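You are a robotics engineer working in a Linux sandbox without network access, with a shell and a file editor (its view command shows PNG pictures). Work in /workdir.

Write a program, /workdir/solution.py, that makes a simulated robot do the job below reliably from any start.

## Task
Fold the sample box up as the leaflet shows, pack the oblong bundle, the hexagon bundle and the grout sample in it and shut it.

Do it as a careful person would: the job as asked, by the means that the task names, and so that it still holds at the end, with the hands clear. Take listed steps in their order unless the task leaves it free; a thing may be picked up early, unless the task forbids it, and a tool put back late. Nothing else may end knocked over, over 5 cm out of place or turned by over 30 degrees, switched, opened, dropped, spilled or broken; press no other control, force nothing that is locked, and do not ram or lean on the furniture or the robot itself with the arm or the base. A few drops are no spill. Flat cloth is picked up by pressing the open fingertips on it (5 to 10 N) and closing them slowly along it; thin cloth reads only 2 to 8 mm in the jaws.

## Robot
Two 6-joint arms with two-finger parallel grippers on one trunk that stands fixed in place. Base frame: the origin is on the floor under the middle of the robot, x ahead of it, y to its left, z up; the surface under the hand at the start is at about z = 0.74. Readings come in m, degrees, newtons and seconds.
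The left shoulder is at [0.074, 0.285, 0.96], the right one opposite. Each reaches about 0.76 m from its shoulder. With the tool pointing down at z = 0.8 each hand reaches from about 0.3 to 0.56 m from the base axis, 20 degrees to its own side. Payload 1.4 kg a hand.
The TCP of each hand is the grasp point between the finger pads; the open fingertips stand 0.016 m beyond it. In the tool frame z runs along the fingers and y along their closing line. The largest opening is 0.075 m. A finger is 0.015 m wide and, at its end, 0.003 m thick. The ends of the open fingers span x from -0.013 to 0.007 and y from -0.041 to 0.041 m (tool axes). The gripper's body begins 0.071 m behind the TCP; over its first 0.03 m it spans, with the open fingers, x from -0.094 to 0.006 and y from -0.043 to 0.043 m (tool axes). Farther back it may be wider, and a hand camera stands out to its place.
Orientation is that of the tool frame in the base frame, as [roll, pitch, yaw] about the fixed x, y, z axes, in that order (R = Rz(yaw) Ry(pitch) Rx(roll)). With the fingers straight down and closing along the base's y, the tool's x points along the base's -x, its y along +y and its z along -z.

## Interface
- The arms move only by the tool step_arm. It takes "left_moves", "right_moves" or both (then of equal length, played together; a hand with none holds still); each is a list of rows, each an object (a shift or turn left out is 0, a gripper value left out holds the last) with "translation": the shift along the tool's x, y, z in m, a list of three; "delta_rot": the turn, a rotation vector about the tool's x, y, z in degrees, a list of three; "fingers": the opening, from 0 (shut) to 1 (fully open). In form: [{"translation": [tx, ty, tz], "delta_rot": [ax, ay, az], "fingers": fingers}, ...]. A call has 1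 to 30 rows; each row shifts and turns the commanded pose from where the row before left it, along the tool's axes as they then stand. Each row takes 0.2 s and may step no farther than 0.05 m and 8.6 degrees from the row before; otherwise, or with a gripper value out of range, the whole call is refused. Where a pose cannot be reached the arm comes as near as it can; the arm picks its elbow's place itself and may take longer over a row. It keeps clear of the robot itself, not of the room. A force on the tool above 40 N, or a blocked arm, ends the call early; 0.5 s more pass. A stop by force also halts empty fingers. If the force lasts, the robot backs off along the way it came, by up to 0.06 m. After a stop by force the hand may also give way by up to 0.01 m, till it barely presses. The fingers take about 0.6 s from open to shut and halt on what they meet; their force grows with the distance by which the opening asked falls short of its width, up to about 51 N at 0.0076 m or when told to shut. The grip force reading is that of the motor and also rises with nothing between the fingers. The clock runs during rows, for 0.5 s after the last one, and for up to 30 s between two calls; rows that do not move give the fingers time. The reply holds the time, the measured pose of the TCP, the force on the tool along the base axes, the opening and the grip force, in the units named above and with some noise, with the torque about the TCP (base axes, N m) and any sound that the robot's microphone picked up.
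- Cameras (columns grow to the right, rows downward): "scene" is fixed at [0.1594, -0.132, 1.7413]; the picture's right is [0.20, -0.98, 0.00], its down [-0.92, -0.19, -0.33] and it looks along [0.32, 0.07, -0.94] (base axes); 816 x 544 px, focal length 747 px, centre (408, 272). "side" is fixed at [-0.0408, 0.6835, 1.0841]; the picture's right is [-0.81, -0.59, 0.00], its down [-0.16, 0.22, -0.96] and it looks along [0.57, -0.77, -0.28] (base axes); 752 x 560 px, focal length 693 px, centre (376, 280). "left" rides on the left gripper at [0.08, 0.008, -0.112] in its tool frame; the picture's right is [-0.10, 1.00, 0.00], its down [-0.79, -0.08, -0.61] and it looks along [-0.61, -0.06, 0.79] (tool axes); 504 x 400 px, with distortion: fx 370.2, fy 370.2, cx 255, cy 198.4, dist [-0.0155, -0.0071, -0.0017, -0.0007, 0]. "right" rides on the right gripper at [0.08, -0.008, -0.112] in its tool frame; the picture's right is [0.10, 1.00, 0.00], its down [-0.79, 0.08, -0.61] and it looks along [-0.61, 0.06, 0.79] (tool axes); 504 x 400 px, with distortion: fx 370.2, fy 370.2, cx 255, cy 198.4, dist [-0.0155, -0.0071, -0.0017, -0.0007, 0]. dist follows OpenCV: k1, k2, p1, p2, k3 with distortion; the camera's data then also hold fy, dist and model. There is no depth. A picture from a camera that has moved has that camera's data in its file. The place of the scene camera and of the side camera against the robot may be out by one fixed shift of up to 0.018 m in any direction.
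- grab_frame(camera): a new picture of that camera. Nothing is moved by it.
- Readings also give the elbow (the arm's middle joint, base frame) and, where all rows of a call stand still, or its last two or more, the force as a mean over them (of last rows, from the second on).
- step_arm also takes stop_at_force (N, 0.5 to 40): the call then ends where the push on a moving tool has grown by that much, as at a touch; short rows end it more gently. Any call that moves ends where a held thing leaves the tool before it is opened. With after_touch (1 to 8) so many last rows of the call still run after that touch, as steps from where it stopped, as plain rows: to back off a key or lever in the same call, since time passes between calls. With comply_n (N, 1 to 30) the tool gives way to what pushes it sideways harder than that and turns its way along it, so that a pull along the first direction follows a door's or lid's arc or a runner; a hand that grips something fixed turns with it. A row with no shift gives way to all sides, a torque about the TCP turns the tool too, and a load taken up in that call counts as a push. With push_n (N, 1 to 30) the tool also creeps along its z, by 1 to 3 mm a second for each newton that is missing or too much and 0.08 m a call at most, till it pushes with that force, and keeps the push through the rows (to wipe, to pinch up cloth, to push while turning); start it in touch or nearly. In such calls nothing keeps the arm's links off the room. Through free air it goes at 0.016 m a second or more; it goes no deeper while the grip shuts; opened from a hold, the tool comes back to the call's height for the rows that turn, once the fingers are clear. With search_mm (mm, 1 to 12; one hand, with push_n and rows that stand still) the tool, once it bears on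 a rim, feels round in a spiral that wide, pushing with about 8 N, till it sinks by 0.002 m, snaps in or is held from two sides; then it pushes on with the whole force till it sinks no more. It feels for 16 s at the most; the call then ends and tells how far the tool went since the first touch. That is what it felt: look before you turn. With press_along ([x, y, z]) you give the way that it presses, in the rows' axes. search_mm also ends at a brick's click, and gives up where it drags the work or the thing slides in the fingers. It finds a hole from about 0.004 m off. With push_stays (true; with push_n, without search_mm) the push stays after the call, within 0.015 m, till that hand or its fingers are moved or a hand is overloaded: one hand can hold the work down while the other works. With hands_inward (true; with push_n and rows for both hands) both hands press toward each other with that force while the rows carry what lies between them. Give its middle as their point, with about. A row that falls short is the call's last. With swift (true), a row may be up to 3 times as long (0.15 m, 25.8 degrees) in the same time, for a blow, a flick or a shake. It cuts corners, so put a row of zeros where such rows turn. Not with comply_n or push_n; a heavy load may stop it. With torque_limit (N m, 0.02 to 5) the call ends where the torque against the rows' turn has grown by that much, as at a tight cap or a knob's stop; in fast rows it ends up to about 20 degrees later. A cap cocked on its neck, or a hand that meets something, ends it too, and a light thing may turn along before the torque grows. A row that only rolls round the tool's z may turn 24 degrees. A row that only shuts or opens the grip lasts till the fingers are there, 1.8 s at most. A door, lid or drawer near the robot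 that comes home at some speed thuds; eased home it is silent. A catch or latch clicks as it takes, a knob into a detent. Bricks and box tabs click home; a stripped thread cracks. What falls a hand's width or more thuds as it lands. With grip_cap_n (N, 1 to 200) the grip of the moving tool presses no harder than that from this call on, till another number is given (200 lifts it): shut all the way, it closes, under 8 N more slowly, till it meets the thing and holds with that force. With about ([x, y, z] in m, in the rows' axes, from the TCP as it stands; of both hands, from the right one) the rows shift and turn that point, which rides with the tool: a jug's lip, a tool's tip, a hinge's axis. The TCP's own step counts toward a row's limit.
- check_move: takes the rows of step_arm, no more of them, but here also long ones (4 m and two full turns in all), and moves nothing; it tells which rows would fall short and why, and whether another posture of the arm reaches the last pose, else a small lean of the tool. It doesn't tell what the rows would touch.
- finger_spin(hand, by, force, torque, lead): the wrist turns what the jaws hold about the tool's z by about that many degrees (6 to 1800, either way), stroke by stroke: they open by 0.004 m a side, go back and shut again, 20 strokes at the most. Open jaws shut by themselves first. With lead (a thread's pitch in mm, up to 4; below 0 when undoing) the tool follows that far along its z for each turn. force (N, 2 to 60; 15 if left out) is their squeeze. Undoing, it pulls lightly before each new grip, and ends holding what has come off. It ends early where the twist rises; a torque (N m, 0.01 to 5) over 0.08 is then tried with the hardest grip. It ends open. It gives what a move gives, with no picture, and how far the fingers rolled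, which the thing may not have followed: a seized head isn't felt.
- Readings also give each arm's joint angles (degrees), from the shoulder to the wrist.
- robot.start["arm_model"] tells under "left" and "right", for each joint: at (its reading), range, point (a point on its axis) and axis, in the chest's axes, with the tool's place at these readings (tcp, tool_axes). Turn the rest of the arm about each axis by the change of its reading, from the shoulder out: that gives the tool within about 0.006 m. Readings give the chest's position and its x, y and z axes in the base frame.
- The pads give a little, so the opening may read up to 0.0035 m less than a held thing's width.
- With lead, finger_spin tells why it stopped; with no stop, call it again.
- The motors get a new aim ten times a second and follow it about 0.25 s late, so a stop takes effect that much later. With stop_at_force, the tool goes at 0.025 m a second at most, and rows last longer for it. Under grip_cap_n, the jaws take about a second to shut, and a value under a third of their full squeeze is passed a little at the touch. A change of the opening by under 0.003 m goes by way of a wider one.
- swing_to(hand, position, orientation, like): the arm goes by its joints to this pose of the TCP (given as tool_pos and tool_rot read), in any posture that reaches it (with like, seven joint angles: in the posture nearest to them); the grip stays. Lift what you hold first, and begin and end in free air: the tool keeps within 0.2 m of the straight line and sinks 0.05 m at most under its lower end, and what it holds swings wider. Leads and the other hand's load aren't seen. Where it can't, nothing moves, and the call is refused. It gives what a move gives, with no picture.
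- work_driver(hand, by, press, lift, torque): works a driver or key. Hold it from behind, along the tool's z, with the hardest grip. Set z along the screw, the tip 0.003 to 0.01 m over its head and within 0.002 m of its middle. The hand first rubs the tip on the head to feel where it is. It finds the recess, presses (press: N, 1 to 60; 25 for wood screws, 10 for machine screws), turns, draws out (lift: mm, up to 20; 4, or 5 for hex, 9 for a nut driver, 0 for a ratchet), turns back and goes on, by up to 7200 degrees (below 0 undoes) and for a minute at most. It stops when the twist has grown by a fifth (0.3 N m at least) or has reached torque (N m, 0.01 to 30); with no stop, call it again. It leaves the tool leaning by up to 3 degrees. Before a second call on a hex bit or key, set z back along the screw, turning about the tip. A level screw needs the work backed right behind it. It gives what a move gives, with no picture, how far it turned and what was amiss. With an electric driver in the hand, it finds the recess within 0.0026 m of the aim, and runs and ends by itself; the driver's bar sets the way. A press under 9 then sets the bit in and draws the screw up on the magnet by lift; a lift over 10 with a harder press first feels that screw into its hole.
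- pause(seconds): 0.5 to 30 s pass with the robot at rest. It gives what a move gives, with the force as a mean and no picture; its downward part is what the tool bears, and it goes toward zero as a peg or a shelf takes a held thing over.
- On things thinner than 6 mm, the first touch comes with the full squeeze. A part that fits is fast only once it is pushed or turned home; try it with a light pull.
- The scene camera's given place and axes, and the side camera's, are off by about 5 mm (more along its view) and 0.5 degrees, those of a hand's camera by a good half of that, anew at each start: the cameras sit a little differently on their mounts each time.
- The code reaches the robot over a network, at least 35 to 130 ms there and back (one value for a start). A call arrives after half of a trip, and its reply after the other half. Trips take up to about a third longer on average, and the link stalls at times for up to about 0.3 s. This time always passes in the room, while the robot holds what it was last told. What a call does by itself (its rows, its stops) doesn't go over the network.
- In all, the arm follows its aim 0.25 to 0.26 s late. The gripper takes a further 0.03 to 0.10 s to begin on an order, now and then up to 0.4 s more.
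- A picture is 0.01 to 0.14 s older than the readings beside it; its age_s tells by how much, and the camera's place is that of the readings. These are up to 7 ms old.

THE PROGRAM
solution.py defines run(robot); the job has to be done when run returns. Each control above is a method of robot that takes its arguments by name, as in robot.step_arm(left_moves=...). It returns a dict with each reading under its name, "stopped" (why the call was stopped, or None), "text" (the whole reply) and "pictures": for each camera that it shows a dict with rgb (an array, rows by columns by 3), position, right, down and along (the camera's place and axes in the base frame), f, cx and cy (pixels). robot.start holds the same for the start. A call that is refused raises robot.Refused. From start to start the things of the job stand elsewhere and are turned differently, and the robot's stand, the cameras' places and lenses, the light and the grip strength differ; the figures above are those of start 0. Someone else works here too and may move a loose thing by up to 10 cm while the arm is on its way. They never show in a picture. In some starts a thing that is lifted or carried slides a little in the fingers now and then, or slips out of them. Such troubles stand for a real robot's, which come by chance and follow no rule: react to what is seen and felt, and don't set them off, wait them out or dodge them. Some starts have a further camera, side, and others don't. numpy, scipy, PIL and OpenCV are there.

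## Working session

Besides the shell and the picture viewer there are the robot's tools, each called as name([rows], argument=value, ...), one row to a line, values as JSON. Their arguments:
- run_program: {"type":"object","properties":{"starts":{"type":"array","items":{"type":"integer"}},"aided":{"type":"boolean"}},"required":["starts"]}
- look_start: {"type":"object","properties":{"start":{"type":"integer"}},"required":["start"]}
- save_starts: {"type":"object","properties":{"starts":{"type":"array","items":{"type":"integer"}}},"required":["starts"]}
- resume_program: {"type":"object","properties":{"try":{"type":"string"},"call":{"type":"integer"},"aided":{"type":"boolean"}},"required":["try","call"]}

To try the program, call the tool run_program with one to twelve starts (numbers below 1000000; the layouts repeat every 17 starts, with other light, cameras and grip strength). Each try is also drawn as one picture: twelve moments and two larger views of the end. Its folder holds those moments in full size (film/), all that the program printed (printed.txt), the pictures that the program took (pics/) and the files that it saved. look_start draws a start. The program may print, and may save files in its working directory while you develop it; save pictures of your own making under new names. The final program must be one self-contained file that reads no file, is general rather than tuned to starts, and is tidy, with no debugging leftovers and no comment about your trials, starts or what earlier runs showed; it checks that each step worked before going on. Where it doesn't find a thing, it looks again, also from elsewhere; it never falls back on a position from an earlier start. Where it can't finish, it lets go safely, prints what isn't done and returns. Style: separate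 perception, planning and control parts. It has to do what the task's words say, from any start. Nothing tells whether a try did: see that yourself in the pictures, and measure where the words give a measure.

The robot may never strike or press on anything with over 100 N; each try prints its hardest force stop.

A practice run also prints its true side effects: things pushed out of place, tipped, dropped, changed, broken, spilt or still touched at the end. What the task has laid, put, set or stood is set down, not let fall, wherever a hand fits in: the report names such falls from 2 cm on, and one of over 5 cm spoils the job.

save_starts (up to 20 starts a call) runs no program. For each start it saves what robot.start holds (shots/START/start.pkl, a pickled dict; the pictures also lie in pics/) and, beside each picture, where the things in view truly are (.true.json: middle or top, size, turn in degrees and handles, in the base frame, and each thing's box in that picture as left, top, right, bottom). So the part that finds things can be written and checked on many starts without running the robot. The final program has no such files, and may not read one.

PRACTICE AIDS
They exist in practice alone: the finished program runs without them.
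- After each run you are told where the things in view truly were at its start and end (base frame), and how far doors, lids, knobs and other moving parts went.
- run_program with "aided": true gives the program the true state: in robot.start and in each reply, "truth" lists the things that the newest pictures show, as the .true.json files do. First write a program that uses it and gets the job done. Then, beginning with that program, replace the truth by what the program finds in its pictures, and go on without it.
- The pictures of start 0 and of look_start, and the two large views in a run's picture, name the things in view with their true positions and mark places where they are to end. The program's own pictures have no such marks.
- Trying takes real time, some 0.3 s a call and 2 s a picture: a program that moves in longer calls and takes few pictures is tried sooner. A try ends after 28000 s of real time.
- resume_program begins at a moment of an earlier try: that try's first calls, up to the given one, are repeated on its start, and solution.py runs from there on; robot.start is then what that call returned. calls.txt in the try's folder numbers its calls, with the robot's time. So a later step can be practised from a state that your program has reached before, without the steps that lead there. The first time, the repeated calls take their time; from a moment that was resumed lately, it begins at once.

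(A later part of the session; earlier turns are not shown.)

View /workdir/runs/054_start145/film.png

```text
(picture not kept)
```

View /workdir/runs/054_start155/film.png

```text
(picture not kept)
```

```bash
cd /workdir; ls runs/054_start145; ls runs/054_start145/pics | grep png | tail -70 | tr '\n' ' '; tail -5 runs/054_start145/calls.txt | cut -c1-250; cat dev/mont.py; cat dev/replay.py | head -40
```

```text
calls.txt
film
film.png
pics
printed.txt
solution.py
667_scene.png 674_left.png 675_right.png 676_scene.png 681_left.png 682_right.png 683_scene.png 715_left.png 716_right.png 717_scene.png 721_left.png 722_right.png 723_scene.png 737_left.png 738_right.png 739_scene.png 743_left.png 744_right.png 745_scene.png 781_left.png 782_right.png 783_scene.png 786_left.png 787_right.png 788_scene.png 789_right.png 797_right.png 798_left.png 799_scene.png 810_right.png 813_left.png 814_right.png 815_scene.png 816_right.png 823_right.png 824_left.png 825_scene.png 830_right.png 833_left.png 834_right.png 835_scene.png 836_right.png 844_right.png 845_left.png 846_scene.png 854_left.png 855_right.png 856_scene.png 857_right.png 866_right.png 867_left.png 868_scene.png 874_right.png 877_right.png 878_left.png 879_scene.png 908_left.png 909_right.png 910_scene.png 914_left.png 915_right.png 916_scene.png 938_left.png 939_right.png 940_scene.png 993_left.png 994_right.png 995_scene.png 998_left.png 999_right.png 1112 1474.5 s check_move
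1113 1480.0 s step_arm
1114 1480.1 s grab_frame
1115 1480.2 s grab_frame
1116 1480.4 s grab_frame
import sys,glob
from PIL import Image,ImageDraw
# mont.py run cols width name...
run=glob.glob('/workdir/runs/'+(sys.argv[1] if '_' in sys.argv[1] else '%03d_*'%int(sys.argv[1])))[0];cols=int(sys.argv[2]);w=int(sys.argv[3])
fs=[]
for n in sys.argv[4:]: fs+=sorted(glob.glob(f'{run}/pics/{n}*.png')+glob.glob(f'{run}/{n}*.png')+glob.glob(f'{run}/{n}*.jpg'))
h=int(w*.78);M=Image.new('RGB',(cols*w,-(-len(fs)//cols)*h))
for i,f in enumerate(fs):
    im=Image.open(f).convert('RGB');k=min(w/im.width,h/im.height);im=im.resize((int(im.width*k),int(im.height*k)),Image.LANCZOS);ImageDraw.Draw(im).text((3,3),f.split('/')[-1],fill=(255,255,0));M.paste(im,(i%cols*w,i//cols*h))
M.save('/tmp/m.png')
import sys,os,re,time;os.environ['OMP_NUM_THREADS']='1';os.environ['OPENBLAS_NUM_THREADS']='1';sys.path.insert(0,'/workdir/dev')
from off import *
cv2.setNumThreads(1)
short=lambda c:''.join(w[0] for w in c.split()) if ' ' in c else c
def mkview(d,casts):
    v=d['view'];G=v['given']
    return View(v['name'],dict(rgb=v['rgb'],right=G[:3,0],down=G[:3,1],along=G[:3,2],position=G[:3,3],f=v['f'],fy=v['focal'][1],cx=v['centre'][0]+.5,cy=v['centre'][1]+.5,dist=v['dist']),v['joints'],casts[v['name']])
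def replay(run,show=(),stop=1e9):
    D='/workdir/runs/'+run;s=int(run.split('start')[1]);rig=rig0(s);b=rig.belief
    fs=sorted(glob.glob(D+'/v*.pkl'),key=lambda f:int(re.search(r'/v(\d+)_',f)[1]));ns=[int(re.search(r'/v(\d+)_',f)[1]) for f in fs]
    groups=[]
    for n,f in zip(ns,fs):
        if groups and n==groups[-1][-1][0]+1:
            if f.split('_')[-1] in [g.split('_')[-1] for _,g in groups[-1]]: groups[-1][-1]=(n,groups[-1][-1][1])
            else: groups[-1].append((n,f))
        else: groups.append([(n,f)])
    plans=[];troubles=[];last=0
    for l in open(D+'/log.txt'):
        if l.startswith('PLAN'): m=re.match(r'PLAN (\d+) (.*?) (inf|[\d.]+) ([lr] c=|- )',l);plans.append((int(m[1]),m[2]))
        if re.match(r'\d+ LOOK',l): last=int(l.split()[0])
        if re.match(r'(the|shutting|packing|moving) .*: ',l): troubles.append(last)
    casts={}
    for c in('scene','left','right'):
        p=glob.glob(D+f'/pics/000_{c}.png');casts[c]=View(c,{**start(s%17)['pictures'][c],**({'rgb':cv2.imread(p[0])[...,::-1].copy()} if p else {})}).cast()
    first=pickle.load(open(fs[0],'rb'));b.mean,b.cov=first['before'];b.mounts=first['mounts']
    for c in CREASES: b.reset(c,0,.2)
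    prev=None;seenT={};count={};out=[];pn=0
    for g in groups:
        n=g[0][0]
        if n>stop: break
        ds=[pickle.load(open(f,'rb')) for _,f in g];views=[mkview(d,casts) for d in ds];T={}
        for d in ds: T.update(d['truth'])
        H=ds[0]['hands']
        for h in HANDS:
            if prev: dq=np.abs(H[h][0]-prev[h][0]).max();b.arm_moved(h,min(np.exp(-dq/30),0.8 if dq>1 else 1))
        prev=H
        P=[p for p in plans if p[0]<n];tag=''
        if P:
            what=P[-1][1];k=count[P[-1]]=count.get(P[-1],0)+(len(views)>1 or views[0].name!='scene');w=what.split();tag=f'{what[:16]}#{k}'
            if len(views)==1 and views[0].name=='scene': k=0
```

```bash
cd /workdir; ls runs/054_start145/pics | grep png | sort -n | tail -62 | tr '\n' ' '; python3 dev/mont.py 054_start145 3 600 908_left 909_right 910_scene 914_left 915_right 916_scene 938_left 939_right 940_scene; sed -n 905,1116p runs/054_start145/calls.txt | awk '{printf "%s:%s:%s ", $1, $2, substr($4,1,4)}'
```

```text
915_right.png 916_scene.png 938_left.png 939_right.png 940_scene.png 993_left.png 994_right.png 995_scene.png 998_left.png 999_right.png 1000_scene.png 1003_left.png 1004_right.png 1005_scene.png 1014_left.png 1015_right.png 1016_scene.png 1020_left.png 1021_right.png 1022_scene.png 1047_left.png 1048_right.png 1049_scene.png 1054_left.png 1055_right.png 1056_scene.png 1060_left.png 1061_right.png 1062_scene.png 1066_left.png 1067_right.png 1068_scene.png 1104_left.png 1105_right.png 1106_scene.png 1109_left.png 1110_right.png 1111_scene.png 1114_left.png 1115_right.png 1116_scene.png 1120_left.png 1121_right.png 1122_scene.png 1125_left.png 1126_right.png 1127_scene.png 1130_left.png 1131_right.png 1132_scene.png 1135_left.png 1136_right.png 1137_scene.png 1141_left.png 1142_right.png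 1143_scene.png 1146_left.png 1147_right.png 1148_scene.png 1151_left.png 1152_right.png 1153_scene.png 905:1192.2:step 906:1193.5:step 907:1194.5:step 908:1195.3:step 909:1196.3:step 910:1197.3:step 911:1198.4:step 912:1199.2:step 913:1200.0:step 914:1200.8:step 915:1201.6:step 916:1202.5:step 917:1203.3:step 918:1204.1:step 919:1204.9:step 920:1205.8:step 921:1206.6:step 922:1207.4:step 923:1208.2:step 924:1209.0:step 925:1209.9:step 926:1210.7:step 927:1211.5:step 928:1212.3:step 929:1213.2:step 930:1214.0:step 931:1214.8:step 932:1215.6:step 933:1216.4:step 934:1217.3:step 935:1218.1:step 936:1218.9:step 937:1219.7:step 938:1220.5:step 939:1221.3:step 940:1223.4:step 941:1224.6:step 942:1226.0:step 943:1226.8:step 944:1227.6:step 945:1228.5:step 946:1229.3:step 947:1230.1:step 948:1230.9:step 949:1231.7:step 950:1242.3:paus 951:1244.8:step 952:1245.9:step 953:1247.9:step 954:1248.1:chec 955:1253.1:step 956:1253.2:grab 957:1253.3:grab 958:1253.5:grab 959:1258.2:chec 960:1260.8:step 961:1260.9:grab 962:1261.0:grab 963:1261.2:grab 964:1264.1:chec 965:1269.1:step 966:1269.2:grab 967:1269.4:grab 968:1269.5:grab 969:1271.3:step 970:1273.9:step 971:1276.9:step 972:1284.5:paus 973:1287.3:step 974:1289.3:step 975:1289.5:chec 976:1293.1:step 977:1293.2:grab 978:1293.4:grab 979:1293.5:grab 980:1296.3:chec 981:1296.5:chec 982:1302.0:step 983:1302.1:grab 984:1302.2:grab 985:1302.3:grab 986:1304.2:step 987:1305.3:step 988:1306.2:step 989:1307.0:step 990:1308.0:step 991:1309.0:step 992:1310.1:step 993:1311.1:step 994:1312.1:step 995:1313.1:step 996:1314.0:step 997:1314.8:step 998:1315.6:step 999:1316.4:step 1000:1317.2:step 1001:1318.0:step 1002:1318.9:step 1003:1319.7:step 1004:1320.5:step 1005:1323.0:step 1006:1323.8:swin 1007:1325.7:step 1008:1325.8:chec 1009:1328.9:step 1010:1329.0:grab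 1011:1329.2:grab 1012:1329.3:grab 1013:1334.7:step 1014:1336.4:step 1015:1336.5:chec 1016:1341.5:step 1017:1341.6:grab 1018:1341.7:grab 1019:1341.8:grab 1020:1347.0:chec 1021:1353.7:step 1022:1356.8:step 1023:1356.9:grab 1024:1357.0:grab 1025:1357.1:grab 1026:1360.3:chec 1027:1360.5:chec 1028:1364.5:step 1029:1364.7:grab 1030:1364.8:grab 1031:1364.9:grab 1032:1366.7:step 1033:1367.7:step 1034:1368.6:step 1035:1369.5:step 1036:1370.5:step 1037:1371.5:step 1038:1372.5:step 1039:1373.4:step 1040:1374.2:step 1041:1375.0:step 1042:1375.9:step 1043:1376.7:step 1044:1377.5:step 1045:1378.3:step 1046:1379.2:step 1047:1380.0:step 1048:1380.8:step 1049:1381.6:step 1050:1382.4:step 1051:1383.3:step 1052:1384.1:step 1053:1384.9:step 1054:1385.7:step 1055:1386.5:step 1056:1387.4:step 1057:1388.2:step 1058:1389.0:step 1059:1391.2:step 1060:1392.0:swin 1061:1393.0:step 1062:1393.2:chec 1063:1394.4:step 1064:1396.0:step 1065:1396.2:chec 1066:1402.5:step 1067:1402.6:grab 1068:1402.7:grab 1069:1402.9:grab 1070:1406.7:chec 1071:1410.3:step 1072:1410.4:grab 1073:1410.5:grab 1074:1410.7:grab 1075:1415.3:chec 1076:1420.0:step 1077:1420.1:grab 1078:1420.2:grab 1079:1420.3:grab 1080:1424.0:chec 1081:1430.7:step 1082:1433.5:step 1083:1433.7:grab 1084:1433.8:grab 1085:1433.9:grab 1086:1438.1:chec 1087:1442.5:step 1088:1442.6:grab 1089:1442.8:grab 1090:1442.9:grab 1091:1446.4:chec 1092:1449.4:step 1093:1449.5:grab 1094:1449.6:grab 1095:1449.8:grab 1096:1453.1:chec 1097:1459.8:step 1098:1459.8:grab 1099:1460.0:grab 1100:1460.1:grab 1101:1466.8:step 1102:1467.0:chec 1103:1468.8:step 1104:1468.9:grab 1105:1469.1:grab 1106:1469.2:grab 1107:1471.1:chec 1108:1473.5:step 1109:1473.6:grab 1110:1473.7:grab 1111:1473.8:grab 1112:1474.5:chec 1113:1480.0:step 1114:1480.1:grab 1115:1480.2:grab 1116:1480.4:grab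 
```

View /tmp/m.png

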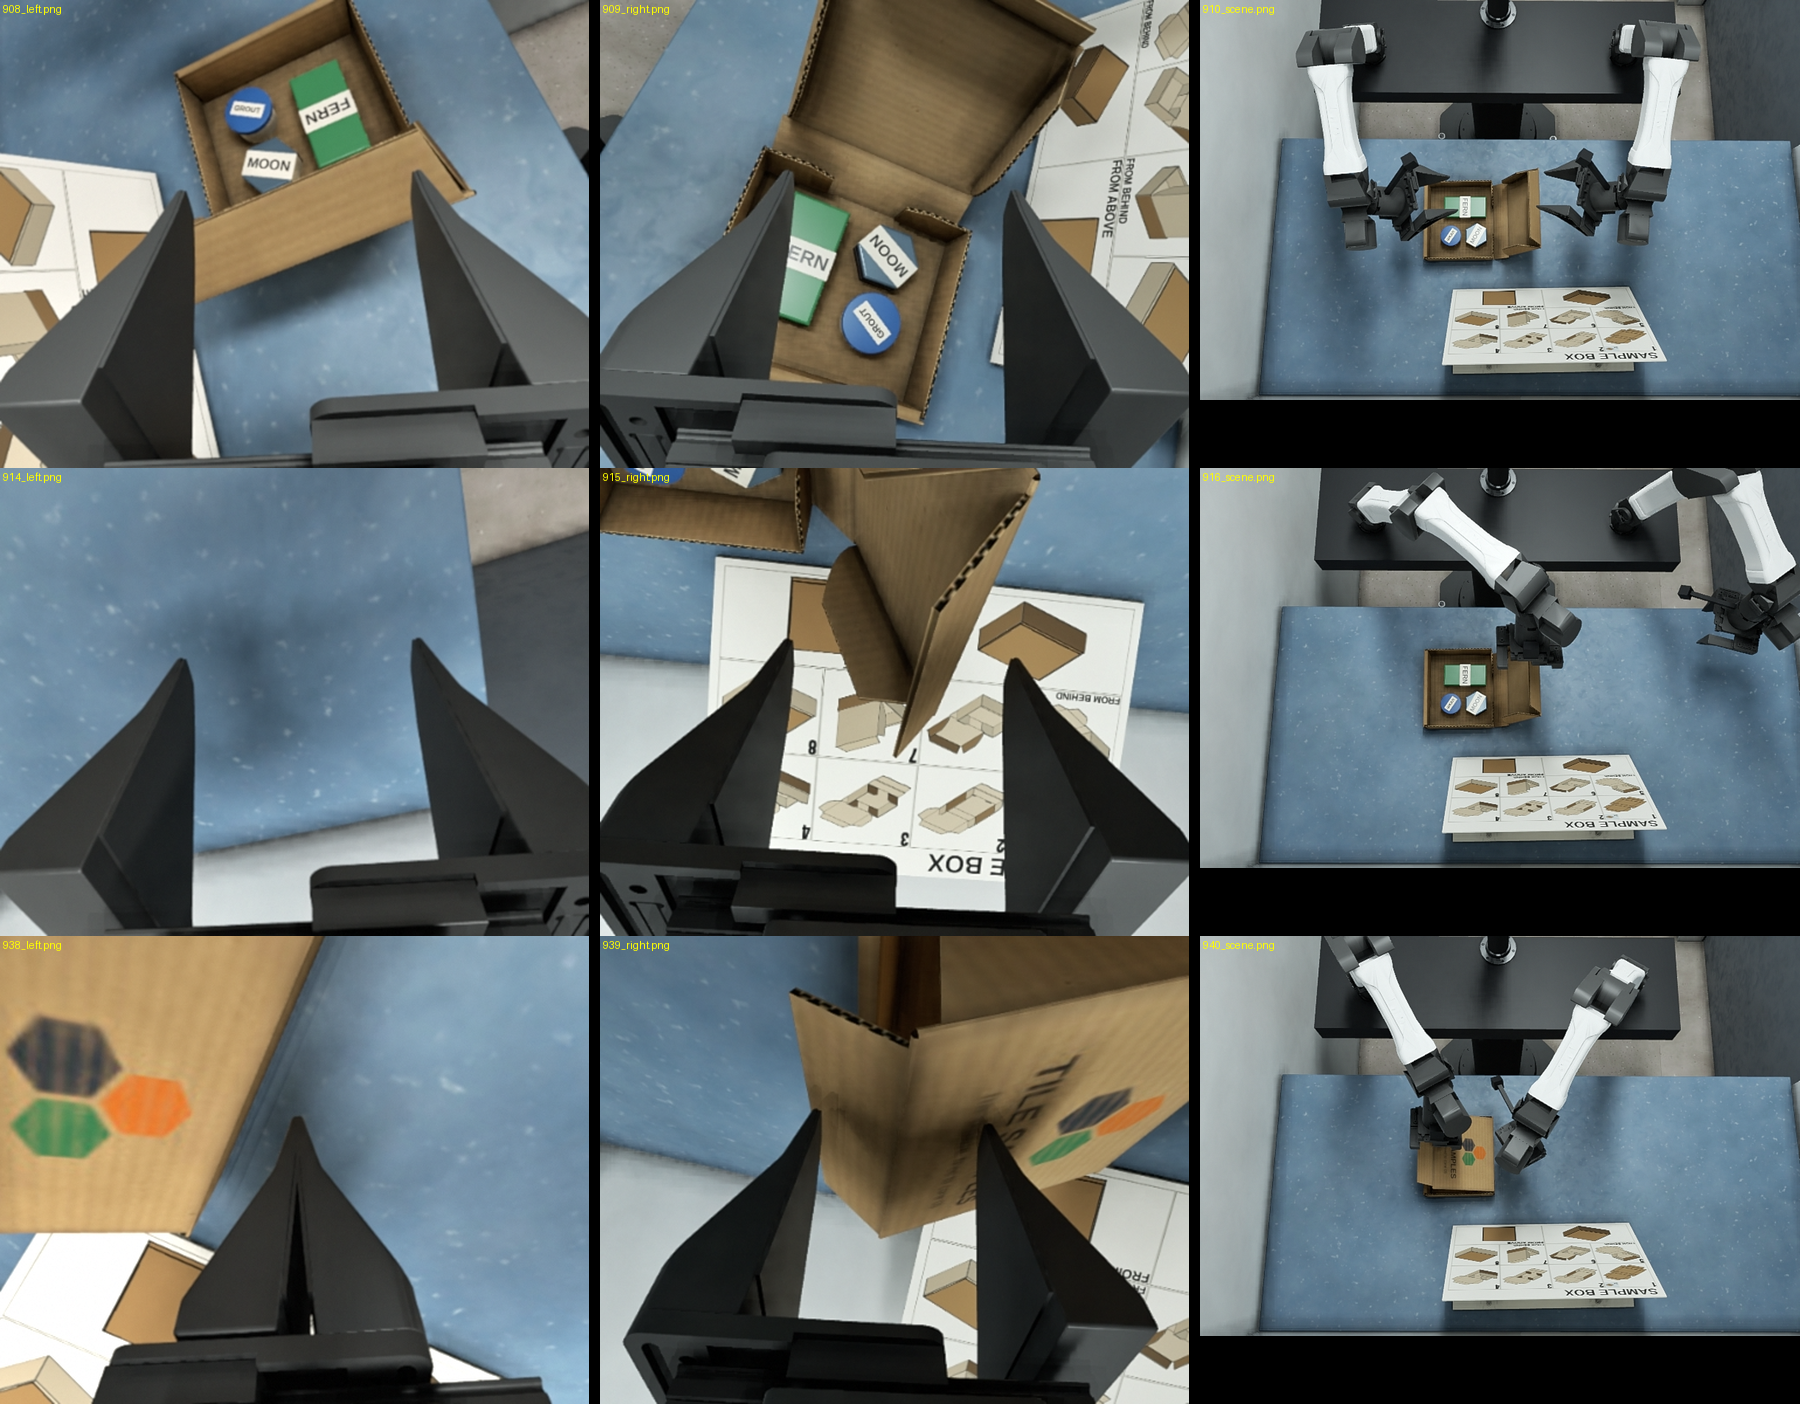

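```bash
cd /workdir; python3 dev/mont.py 054_start145 6 330 993_left 994_right 995_scene 998_left 999_right 1000_scene 1003_left 1004_right 1005_scene 1014_left 1015_right 1016_scene 1020_left 1021_right 1022_scene 1047_left 1048_right 1049_scene 1054_left 1055_right 1056_scene 1060_left 1061_right 1062_scene 1066_left 1067_right 1068_scene 1104_left 1105_right 1106_scene
```

```text
(no output)
```

View /tmp/m.png

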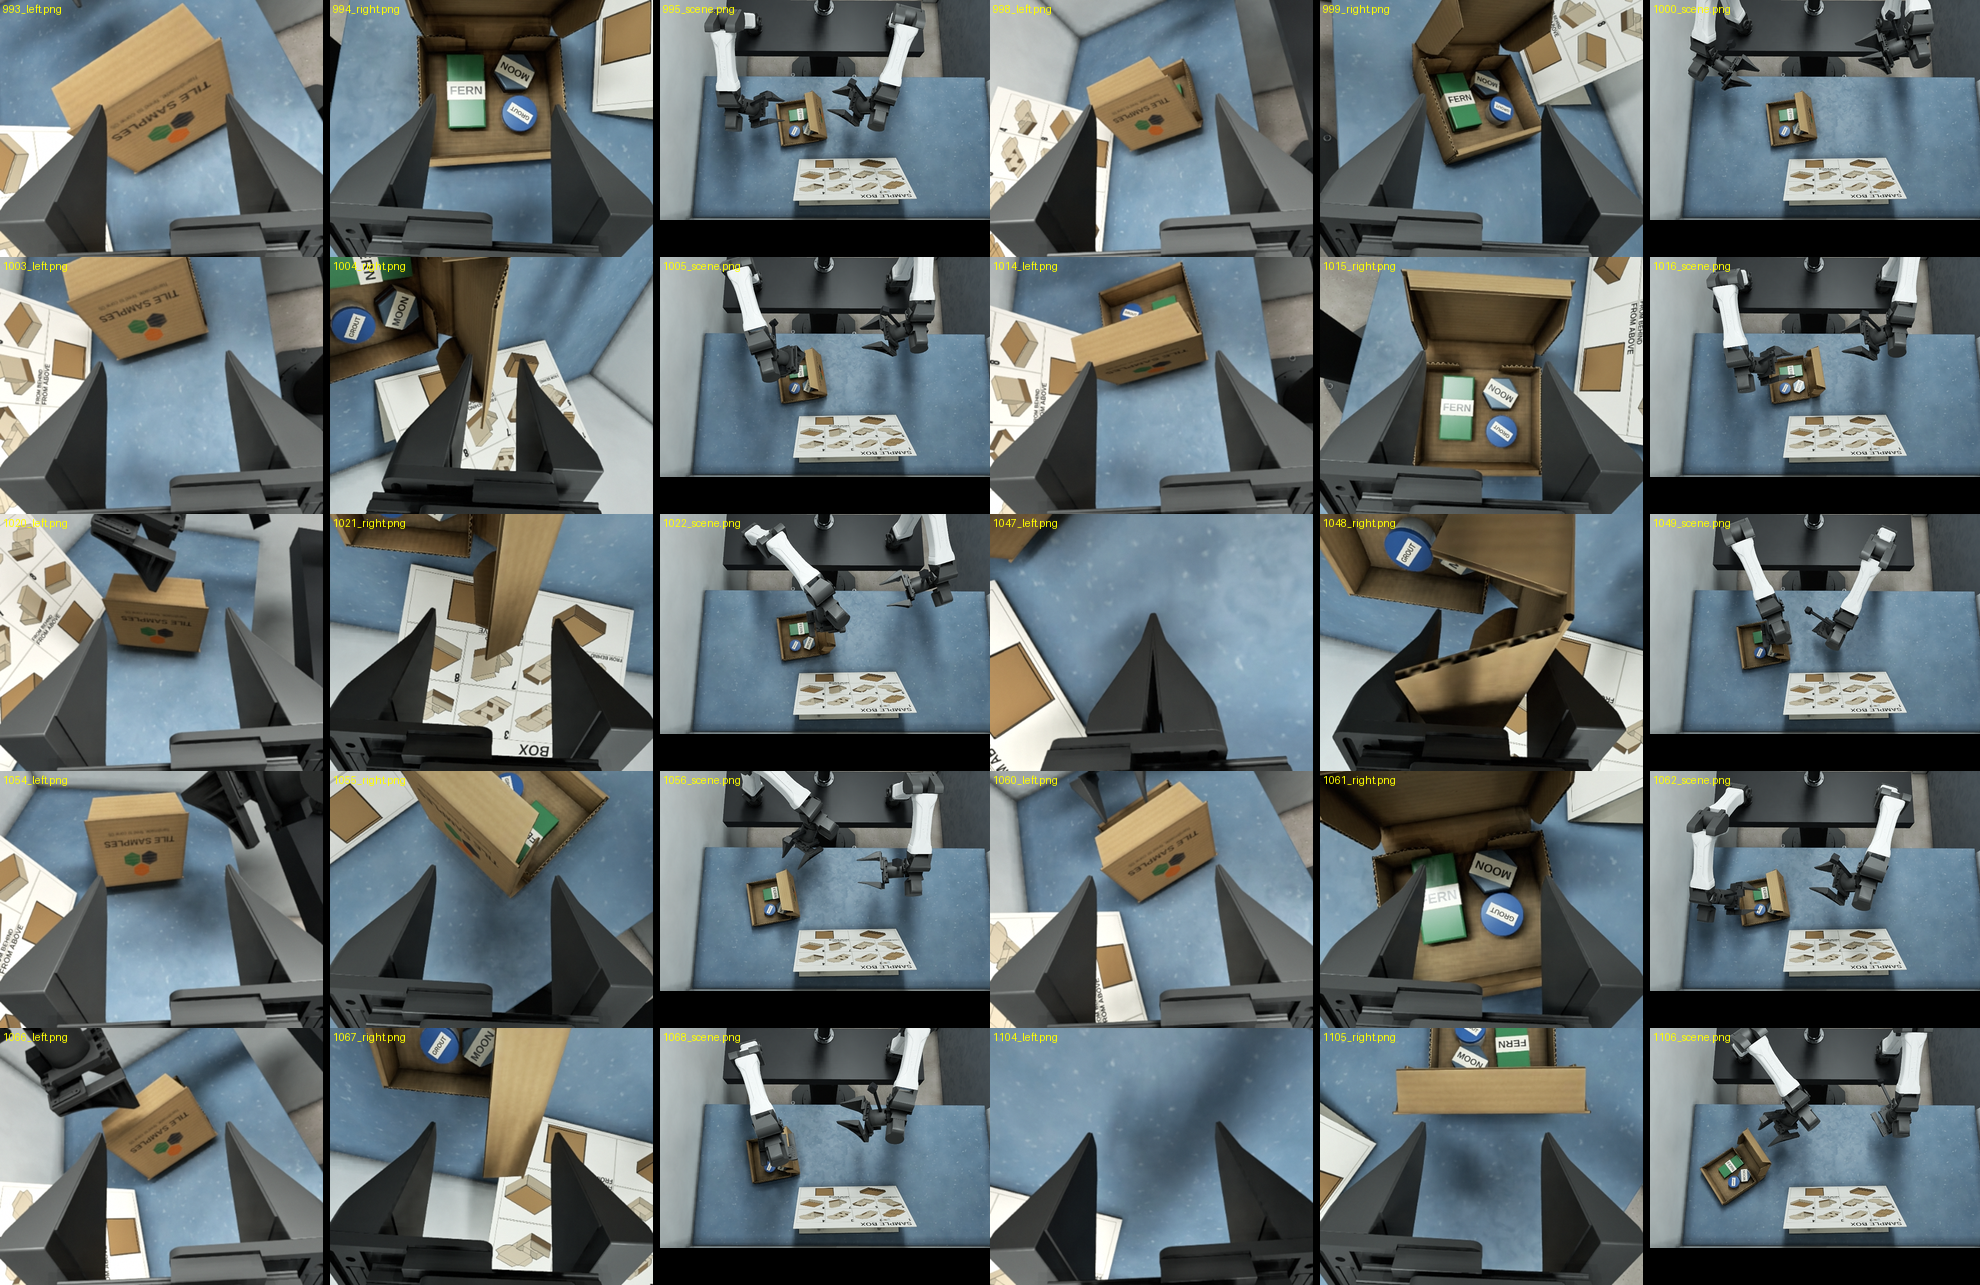

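```bash
cd /workdir; grep -n "^def \|^class \|^[A-Z_, ]* = " dev/plan.py dev/place.py | cut -c1-170; sed -n '/^def tuck_stations/,/^def shutting_cost/p' dev/plan.py
```

```text
dev/plan.py:5:BASES = {"left": np.array([0.06, 0.3, 0.92]), "right": np.array([0.06, -0.3, 0.92])}
dev/plan.py:6:FINGER_BALLS = len(finger_balls(0))
dev/plan.py:7:HAND_BALLS = FINGER_BALLS + len(BODY)
dev/plan.py:10:def block(frame, low, high):
dev/plan.py:16:TRUNK = block(np.eye(4), (-0.1, -0.45, 0), (0.172, 0.45, 0.895))
dev/plan.py:19:def gaps(balls, solids):
dev/plan.py:31:def ball_gaps(sets, others):
dev/plan.py:38:def shortfall(value, least, ample):
dev/plan.py:43:def is_inside(box, frame):
dev/plan.py:47:class Scene:
dev/plan.py:113:class Option:
dev/plan.py:121:def orientations(tilts, turns=16):
dev/plan.py:128:def tool_poses(axes, tips, tip=(0, 0, TIP)):
dev/plan.py:130:    T = np.zeros((*np.broadcast_shapes(axes.shape[:-2], tips.shape[:-1]), 4, 4))
dev/plan.py:135:def raised(tools, by):
dev/plan.py:139:def strain_cost(scene, hand, tools, press):
dev/plan.py:150:def options(scene, keys, checks, cost, made_of, hands=HANDS, count=12, tried=260, presses=()):
dev/plan.py:181:def unlike(cost, marks, count, apart):
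dev/plan.py:189:def best_alone(found):
dev/plan.py:193:def best_pair(scene, workers, holders, extra):
dev/plan.py:214:HOVER, JAWS = 0.085, 0.03
dev/plan.py:215:DRAG_PRESS, HOLD_PRESS, ROLL_PRESS, NIP_PRESS = 14.0, 18.0, 26.0, 27.0
dev/plan.py:218:SHUT_FINGERS = np.vstack([np.column_stack([x, side * y, -_up]) for side in (-1, 1)
dev/plan.py:220:LEANS = orientations((0, 8, 16, 24, 32, 40))
dev/plan.py:221:HOLDS = orientations((0, 12, 24, 36, 45), 12)
dev/plan.py:224:def tilt_of(axes):
dev/plan.py:228:def leading(axes, way, up):
dev/plan.py:236:class Fold:
dev/plan.py:303:FOLDS = {"flap": Fold("flap", "flap", (0, FLAP_END), (0, 1), (-0.045, 0, 0.045)),
dev/plan.py:314:def holders(scene, spots, states, workers):
dev/plan.py:333:def straddling(axes, outward, inner_tips, roll, width):
dev/plan.py:340:def plan_lift(scene, crease):
dev/plan.py:363:def grid(us, vs):
dev/plan.py:367:def pushers(scene, fold, states):
dev/plan.py:381:def plan_fold(scene, crease, states):
dev/plan.py:395:def is_flat(angles, crease, least=0.0115):
dev/plan.py:400:def folding_cost(scene, crease, over):
dev/plan.py:406:def pinching(axes, frame, spot):
dev/plan.py:411:def plan_pinch(scene, crease, states, jaws=JAWS, twist=np.eye(4), shifts=(), pitches=range(-36, 37, 9), count=12):
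dev/plan.py:426:def ear_states(ear, first, goal, count):
dev/plan.py:431:def plan_ear(scene, ear):
dev/plan.py:447:def ear_jaws(lead):
dev/plan.py:451:def standing_walls(angles):
dev/plan.py:455:def draggers(scene, shifts):
dev/plan.py:468:def plan_slide(scene, goal):
dev/plan.py:476:def lifting_states(now, count):
dev/plan.py:482:def plan_lid_lift(scene):
dev/plan.py:490:RAISED, LOWERED = {"back": 56, "lid": 24}, {"back": 90, "lid": 58}
dev/plan.py:491:TUCK_SPAN, TUCK_GRIP, TUCKED = 0.064, 0.028, 116
dev/plan.py:494:def raising_states(now, count):
dev/plan.py:500:def plan_raise(scene):
dev/plan.py:504:def bending_states(now, goal, count):
dev/plan.py:508:def plan_flap_bend(scene, flap=122):
dev/plan.py:518:def tuck_stations(level, place, start):
dev/plan.py:549:def plan_tuck(scene):
dev/plan.py:571:def shutting_cost(scene):
dev/plan.py:575:LATCHED, UNLATCHED = {"front": 89.5, "top": 89, "inner": 90}, {"front": 51, "top": 33, "inner": 76}
dev/plan.py:576:STAYS_UP, ROLL_LEAN, ROLL_REACH, RAIL = 78, 22, 0.03, np.array([-0.09, 0, -0.07])
dev/plan.py:577:PRESSING = ((65, 14, 12), (80, 18, 13), (90, 22, 14), (90, 45, 15), (90, 68, 17))
dev/plan.py:579:TUCKING = (((89, 85, 20), 22, 0.014, 0), ((89, 85, 36), 22, 0.006, 0.15), ((89, 84, 50), 20, 0.001, 0.37),
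dev/plan.py:583:def roll_stations(level, place, start):
dev/plan.py:620:def bearing(level, place):
dev/plan.py:626:def plan_roll(scene):
dev/plan.py:651:STANDS = np.array([(x, y, yaw) for x in np.arange(0.29, 0.48, 0.02) for y in np.arange(-0.16, 0.21, 0.03)
dev/plan.py:653:STAND_SCALE, DRAG_TURN = np.array([1.6, 1.0, 0.0035]), 10
dev/plan.py:655:HANDY = {
dev/plan.py:674:def standing(stands):
dev/plan.py:679:def stand_of(box):
dev/plan.py:683:def free_slides(scene, goals):
dev/plan.py:702:def plan_stand(scene, work, cost_of, good, tried=16):
dev/plan.py:723:GRIP_TURNS = {"oblong bundle": 2, "hexagon bundle": 6, "grout sample": 18}
dev/plan.py:724:SLOT_V = {"oblong bundle": 0.01, "hexagon bundle": 0.04, "grout sample": -0.023}
dev/plan.py:725:WORK_MIDDLE = np.array([0.38, 0.0])
dev/plan.py:728:def grasps(name):
dev/plan.py:742:def drawn_back(tools):
dev/plan.py:746:def plan_carry(scene, name, goals, dear, height):
dev/plan.py:764:def plan_parking(scene, name, aside=3.0):
dev/plan.py:782:def plan_packing(scene, name):
dev/plan.py:794:IN_SIGHT = unit([0, -0.15, 1])
dev/plan.py:795:OUTLOOKS = np.array([turn(Z, azimuth) @ turn(Y, elevation) @ aim(X, -Y) @ turn(Z, roll) for azimuth in range(0, 360, 15)
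dev/plan.py:799:def plan_watch(scene, hand, mount, target, now, avoid=None, tried=(), distance=0.33):
dev/plan.py:830:def plan_travel(scene, now, goals, widths, random):
dev/place.py:5:LEAFLET = (0.193, 0.42, 0.265)
dev/place.py:8:def rectangle(x0, x1, y0, y1):
dev/place.py:12:def oblong(length, width):
dev/place.py:16:def disc(radius, corners=24):
dev/place.py:20:def level_grid(low, high, cell, height=TABLE):
dev/place.py:25:GRID = level_grid((0, -0.7), (1.0, 0.8), 0.005)
dev/place.py:28:def top_view(belief, view, grid, *images):
dev/place.py:34:def best_fit(layers, grid, yaws, allowed=True):
dev/place.py:52:def find_blank(belief, view):
dev/place.py:60:def find_site(belief, views):
dev/place.py:81:def fit_table(rim, patches, facing):
dev/place.py:96:TOPS = {
dev/place.py:107:PLAINLY_SEEN = {"oblong bundle": 0.5, "hexagon bundle": 0.72, "grout sample": 0.55}
dev/place.py:110:def colour_maps(belief, view, grid):
dev/place.py:123:def find_thing(belief, view, name, around, reach):
def tuck_stations(level, place, start):
    """Four lists of stations (poses, opening, force, creases) for an open hand astride the flap's crease: its rear finger
    pulls the lid over, its fore finger comes over the flap's edge, bends the flap in behind the front wall, and the rear one
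    presses the lid home."""
    along, across = (FLAP_END - FLAP_V) * (turn(Z, start["flap"]) @ X)[:2]
    reach = min(np.sqrt(TUCK_SPAN ** 2 - across ** 2) - along, 0.033)

    def station(angles, fore=None, bending=False, width=None):
        state = {**start, **angles}
        frames = panel_frames(state)
        corner, rear = apply(frames["lid"], [(0, FLAP_V, 0), (0, FLAP_V - reach, 0)])
        rear[1], force = max(rear[1], corner[1]), 1.4 * frames["lid"][:3, 2]
        if bending:
            fore = apply(frames["flap"], [0, FLAP_V + TUCK_GRIP, 0])
            force = force + 0.6 * frames["flap"][:3, 2] * crease_moment("flap", state["flap"], start["flap"]) / TUCK_GRIP
        line = OPEN * Y if fore is None else rear - fore
        width, lean = width or np.linalg.norm(line), np.degrees(np.arctan2(line[2], line[1]))
        return straddling(level, -Y, rear + np.outer(place, X), -lean, width), width, force, state

    press = [station({"back": 90, "lid": lid, "flap": 92}, np.array([0, v, z])) for lid, v, z in
             ((80, -0.085, 0.061), (85, -0.1, 0.062), (91, -0.1, 0.056))]
    if min(start["lid"], start["back"]) > 74:
        return [station({}), station({"back": 89})], [], [], press
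    bent = max(start["lid"], min(start["lid"] + 6, LOWERED["lid"]))
    pull = [station(state) for state in bending_states(start, {"back": 90, "lid": bent}, 5)]
    pull += [station({"back": 90, "lid": lid}) for lid in np.linspace(bent, LOWERED["lid"], 5)[1:]]
    tuck = [station({**LOWERED, "flap": flap}, bending=True) for flap in np.linspace(start["flap"] - 8, TUCKED, 6)]
    over = [station({**LOWERED, "flap": start["flap"] - 22}, bending=True, width=width) for width in (OPEN, OPEN, None, None)]
    return pull, over + tuck[:1], tuck + [station({"back": 90, "lid": lid, "flap": TUCKED}, bending=True) for lid in (65, 72, 78)], press


def plan_tuck(scene):
    """A worker that shuts the lid with its flap tucked in, and a holder that backs the box meanwhile."""
    stances = [(s, pitch, place) for s in (-1, 1) for pitch in range(-28, 29, 7) for place in (-0.03, 0, 0.03)]
    level = np.array([aim(-Z, s * X) @ turn(Y, pitch) for s, pitch, _ in stances])
    place = np.array([place for *_, place in stances])
    pull, _, tuck, press = tuck_stations(level, place, scene.angles)
    stations = [pull[0], pull[0], pull[len(pull) // 2], (tuck or pull[-1:])[0], (tuck or press)[-1], press[-1]]
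    keys = np.stack([tools for tools, *_ in stations], 1)
    keys[:, :2, :3, 3] += [(0, 0.006, 0.065), (0, 0.006, 0)]
    checks = [(OPEN, None, ())] + [(width, state, ("lid", "flap", "near wing", "far wing", *CHAIN)) for _, width, _, state in stations[1:]]
    workers = options(scene, keys, checks, (tilt_of(level) / 50) ** 2 + 6 * np.abs(place), list(zip(level, place)))
    for worker in workers:
        worker.commands, worker.balls = worker.keys[3:], worker.balls[len(worker.balls) // 2:]
    wall, lowered = Fold("back", "back", (0, LID_V), (0, 1), (-0.03, 0, 0.03)), scene.but(angles={**scene.angles, **LOWERED})
    axes, place = np.repeat(HOLDS, len(wall.places), 0), np.tile(wall.places, len(HOLDS))
    against = tool_poses(axes, wall.on_face(axes, lowered.angles, place, 0.016))
    apart = shifted(against, 0.014 * Y)
    checks = [(0, None, ()), (0, None, ()), (0, None, ("back", "lid", "near back ear", "far back ear", "near wing", "far wing"))]
    stops = options(lowered, np.stack([raised(apart, 0.05), apart, against], 1), checks, (tilt_of(axes) / 60) ** 2, place, count=60)
    return best_pair(scene, workers, stops, lambda worker, holder: 25 * abs(holder.made_of - worker.made_of[1]))


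def shutting_cost(scene):
```

```bash
cd /workdir; python3 dev/mont.py 054_start145 3 640 1015_right 1021_right 1048_right 1049_scene 1061_right 1067_right; sed -n '/^def grasps/,/^IN_SIGHT/p' dev/plan.py
```

```text
def grasps(name):
    """Open hands around a thing, in its own frame, and what each costs; a long thing may be taken off its middle."""
    count, (length, width, height) = GRIP_TURNS[name], ITEMS[name]
    axes = np.array([turn(Z, 360 * k / count) @ turn(X, roll) @ aim(-Z, X) @ turn(Y, pitch)
                     for k in range(count) for pitch in range(-49, 36, 7) for roll in (-8, 0, 8)])
    tips = np.outer(0.005 + np.abs(axes[:, 2, :2]) @ [0.0062, OPEN / 2], Z)
    middle = axes @ [-0.39, 0, -1]
    tips -= middle * [1, 1, 0] * (0.55 * height - tips[:, 2:]) / middle[:, 2:]
    cost = (tilt_of(axes) / 50) ** 2 + 6 * np.abs(axes[:, 2, 1])
    offsets = (0, -0.018, 0.018) if length > 1.5 * width else (0,)
    return (np.vstack([tool_poses(axes, tips + [x, 0, -height / 2]) for x in offsets]),
            np.concatenate([cost + 60 * abs(x) for x in offsets]))


def drawn_back(tools):
    return raised(tools @ pose(p=-0.03 * Z), 0.025)


def plan_carry(scene, name, goals, dear, height):
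    """A hand that picks a thing up, and its way of setting it down at the best of these poses (in the box frame)."""
    holds, cost = grasps(name)
    tools = inv(scene.box) @ scene.things[name] @ holds
    checks = [(OPEN, None, ()), (OPEN, None, ("table", name))]
    best, ajar, kinds = (np.inf, None, None), ITEMS[name][1] + 0.009, set()
    for pick in options(scene, np.stack([drawn_back(tools), tools], 1), checks, cost, holds, count=70, tried=400):
        kind = (pick.hand, *inv(pick.made_of)[:3, 2:].round(3).flat)
        if pick.cost < best[0] and kind not in kinds and len(kinds) < 24:
            kinds.add(kind)
            down = goals @ pick.made_of
            keys = np.stack([raised(down, height), raised(down, 0.03), down], 1)
            clear = [(ajar, None, (name,))] * 2 + [(ajar, None, ("table", name))]
            cost, put = best_alone(options(scene, keys, clear, dear, goals, [pick.hand], count=1, tried=60))
            best = min(best, (pick.cost + cost, pick, put), key=lambda plan: plan[0])
    return best


def plan_parking(scene, name, aside=3.0):
    """Carry a thing to where a hand can take it straight from above; aside tells how much it matters to leave room for folding."""
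    spots = GRID[::4, ::4].reshape(-1, 3) + ITEMS[name][2] / 2 * Z
    others, radius = scene.but(things={k: frame for k, frame in scene.things.items() if k != name}), ITEMS[name][0] / 2
    cost = aside * shortfall(np.linalg.norm(spots[:, :2] - WORK_MIDDLE, axis=1), 0.18, 0.46)
    cost += shortfall(scene.on_table(spots), radius + 0.02, radius + 0.08) + (spots[:, 1] > 0) + shortfall(-spots[:, 1], -0.6, -0.5)
    cost += shortfall(gaps(at_height(spots, radius)[:, None], others.solids()[0][:-1]), 0.016, 0.05)
    cost += shortfall(gaps(at_height(spots, 0)[:, None], scene.walls), 0.07, 0.11)
    goals, dear = [], []
    for base in BASES.values():
        reach = np.linalg.norm(spots[:, :2] - base[:2], axis=1)
        total = cost + 1.5 * shortfall(-reach, -0.6, -0.43) + shortfall(reach, 0.25, 0.32)
        for i in unlike(total, spots, 6, 0.05):
            goals += [pose(turn(Z, yaw), spots[i]) for yaw in range(0, 360, 20)]
            dear += [total[i]] * 18
    return plan_carry(scene, name, inv(scene.box) @ goals, np.array(dear), 0.045) if goals else (np.inf, None, None)


def plan_packing(scene, name):
    """Carry a thing into the box: the oblong bundle along one side, the two others along the other one."""
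    packed = [apply(inv(scene.box), frame[:3, 3])[0] * (1 if (k == name or "oblong bundle" not in (k, name)) else -1)
              for k, frame in scene.things.items() if k != name and k not in scene.loose()]
    yaws = (90, 270) if name == "oblong bundle" else range(0, 360, 10)
    goals = np.array([pose(turn(Z, yaw), [0.036 * side, SLOT_V[name], CARD + ITEMS[name][2] / 2])
                      for side in (np.sign(packed[:1]) if packed else (-1, 1)) for yaw in yaws])
    return plan_carry(scene, name, goals, np.zeros(len(goals)), 0.075)


# ----------------------------------------------------------------------------- planning: looking, and ways through free air

IN_SIGHT = unit([0, -0.15, 1])
```

View /tmp/m.png

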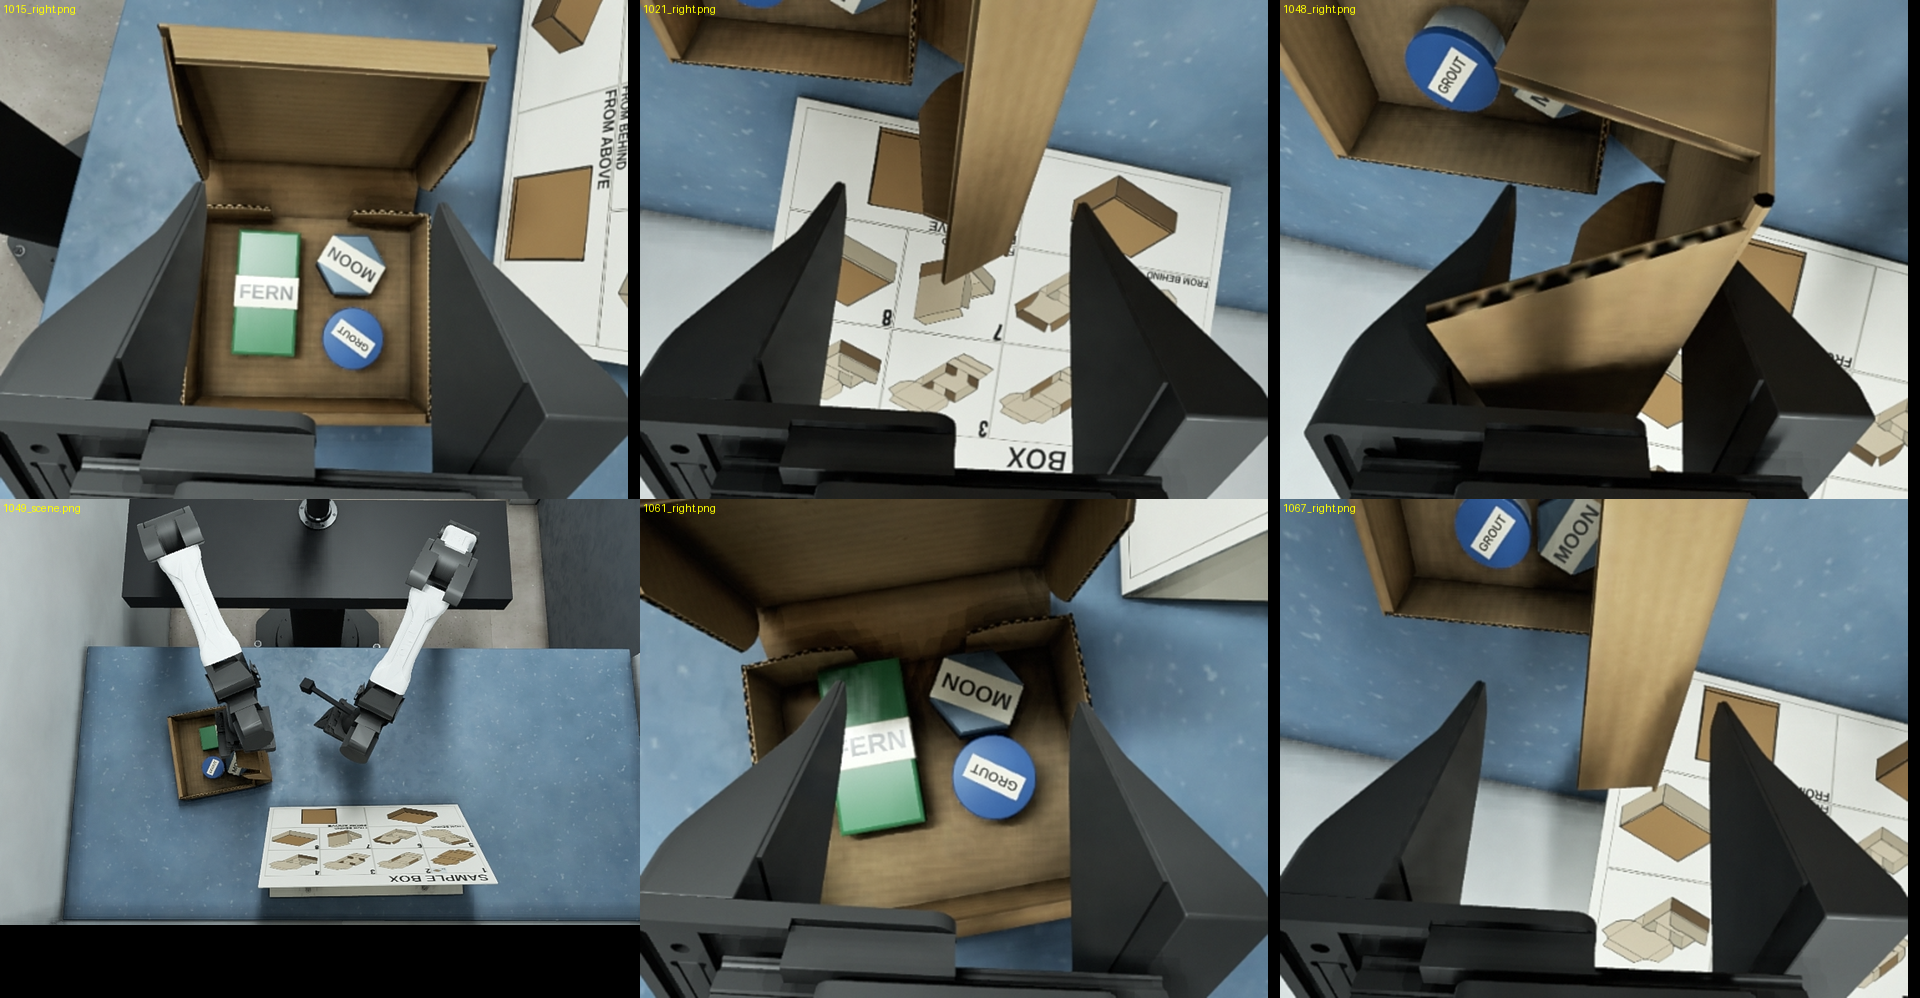

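```bash
cd /workdir; sed -n 1,200p dev/shape.py | cut -c1-200 | sed -n 1,95p; ls runs/054_start155/pics | grep png | sort -n | tail -60 | tr '\n' ' '
```

```text
# ----------------------------------------------------------------------------- shapes, as balls (x, y, z, radius)

def finger_balls(width):
    balls = []
    for up, count in ((2.5, 3), (11, 4), (21, 4), (34, 4), (50, 4), (68, 4)):
        thick = 2.3 + 0.16 * up + 0.21 * max(up - 28, 0)
        radius = thick / 2 + 1
        for x in np.linspace(-6 - 0.78 * up + radius, 7.5 + 0.03 * up - radius, count):
            balls += [(x, side * (500 * width + thick / 2), 1000 * TIP - up, radius) for side in (-1, 1)]
    return np.array(balls) / 1000


BODY = np.array([(x, y, -80, 15) for x in (-81, -44, -7) for y in (-32, 0, 32)] +
                [(-85, y, -62, 11) for y in (-30, 0, 30)] +
                [(-44, 0, -105, 33), (-44, 0, -135, 33), (-44, 0, -168, 40),
                 (0, 0, -104, 10), (20, 0, -106, 10), (40, 0, -108, 10), (60, 0, -110, 10), (82, 0, -114, 22)]) / 1000
TRUNK_EDGE = np.array([(x, y, 0.865, 0.035) for x in (0.08, 0.13) for y in np.linspace(-0.42, 0.42, 29)])


def carried(frames, balls):
    centres = np.einsum("nij,kj->nki", frames[:, :3, :3], balls[:, :3]) + frames[:, None, :3, 3]
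    return np.concatenate([centres, np.broadcast_to(balls[:, 3:], (*centres.shape[:2], 1))], 2)


def hand_balls(tools, width):
    return carried(tools, np.vstack([finger_balls(width), BODY]))


def thing_balls(name):
    length, width, height = ITEMS[name] / 2
    return np.array([(x, y, 0, height + 0.002) for x in np.linspace(height - length, length - height, 4)
                     for y in (height - width, width - height)])


def arm_balls(skeleton):
    """Balls along the upper arm, the forearm and the wrist's links."""
    shoulder, elbow, crook, neck, wrist, motor = skeleton.transpose(1, 0, 2)
    links = [(shoulder, elbow, 0.046, 5), (elbow, crook, 0.05, 1), (crook, neck, 0.042, 5), (neck, wrist, 0.04, 2),
             (neck, motor, 0.038, 2)]
    return np.stack([np.column_stack([a + (b - a) * (i + 1) / count, np.full(len(a), radius)])
                     for a, b, radius, count in links for i in range(count)], 1)
758_scene.png 789_left.png 790_right.png 791_scene.png 795_left.png 796_right.png 797_scene.png 812_left.png 813_right.png 814_scene.png 818_left.png 819_right.png 820_scene.png 856_left.png 857_right.png 858_scene.png 861_left.png 862_right.png 863_scene.png 864_right.png 874_right.png 875_left.png 876_scene.png 885_right.png 889_left.png 890_right.png 891_scene.png 892_right.png 893_scene.png 896_left.png 897_right.png 898_scene.png 899_right.png 910_left.png 911_right.png 912_scene.png 913_right.png 914_scene.png 917_left.png 918_right.png 919_scene.png 920_right.png 931_left.png 932_right.png 933_scene.png 934_right.png 935_scene.png 939_left.png 940_right.png 941_scene.png 942_right.png 943_scene.png 947_left.png 948_right.png 949_scene.png 950_right.png 951_scene.png 955_left.png 956_right.png 957_scene.png 
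```

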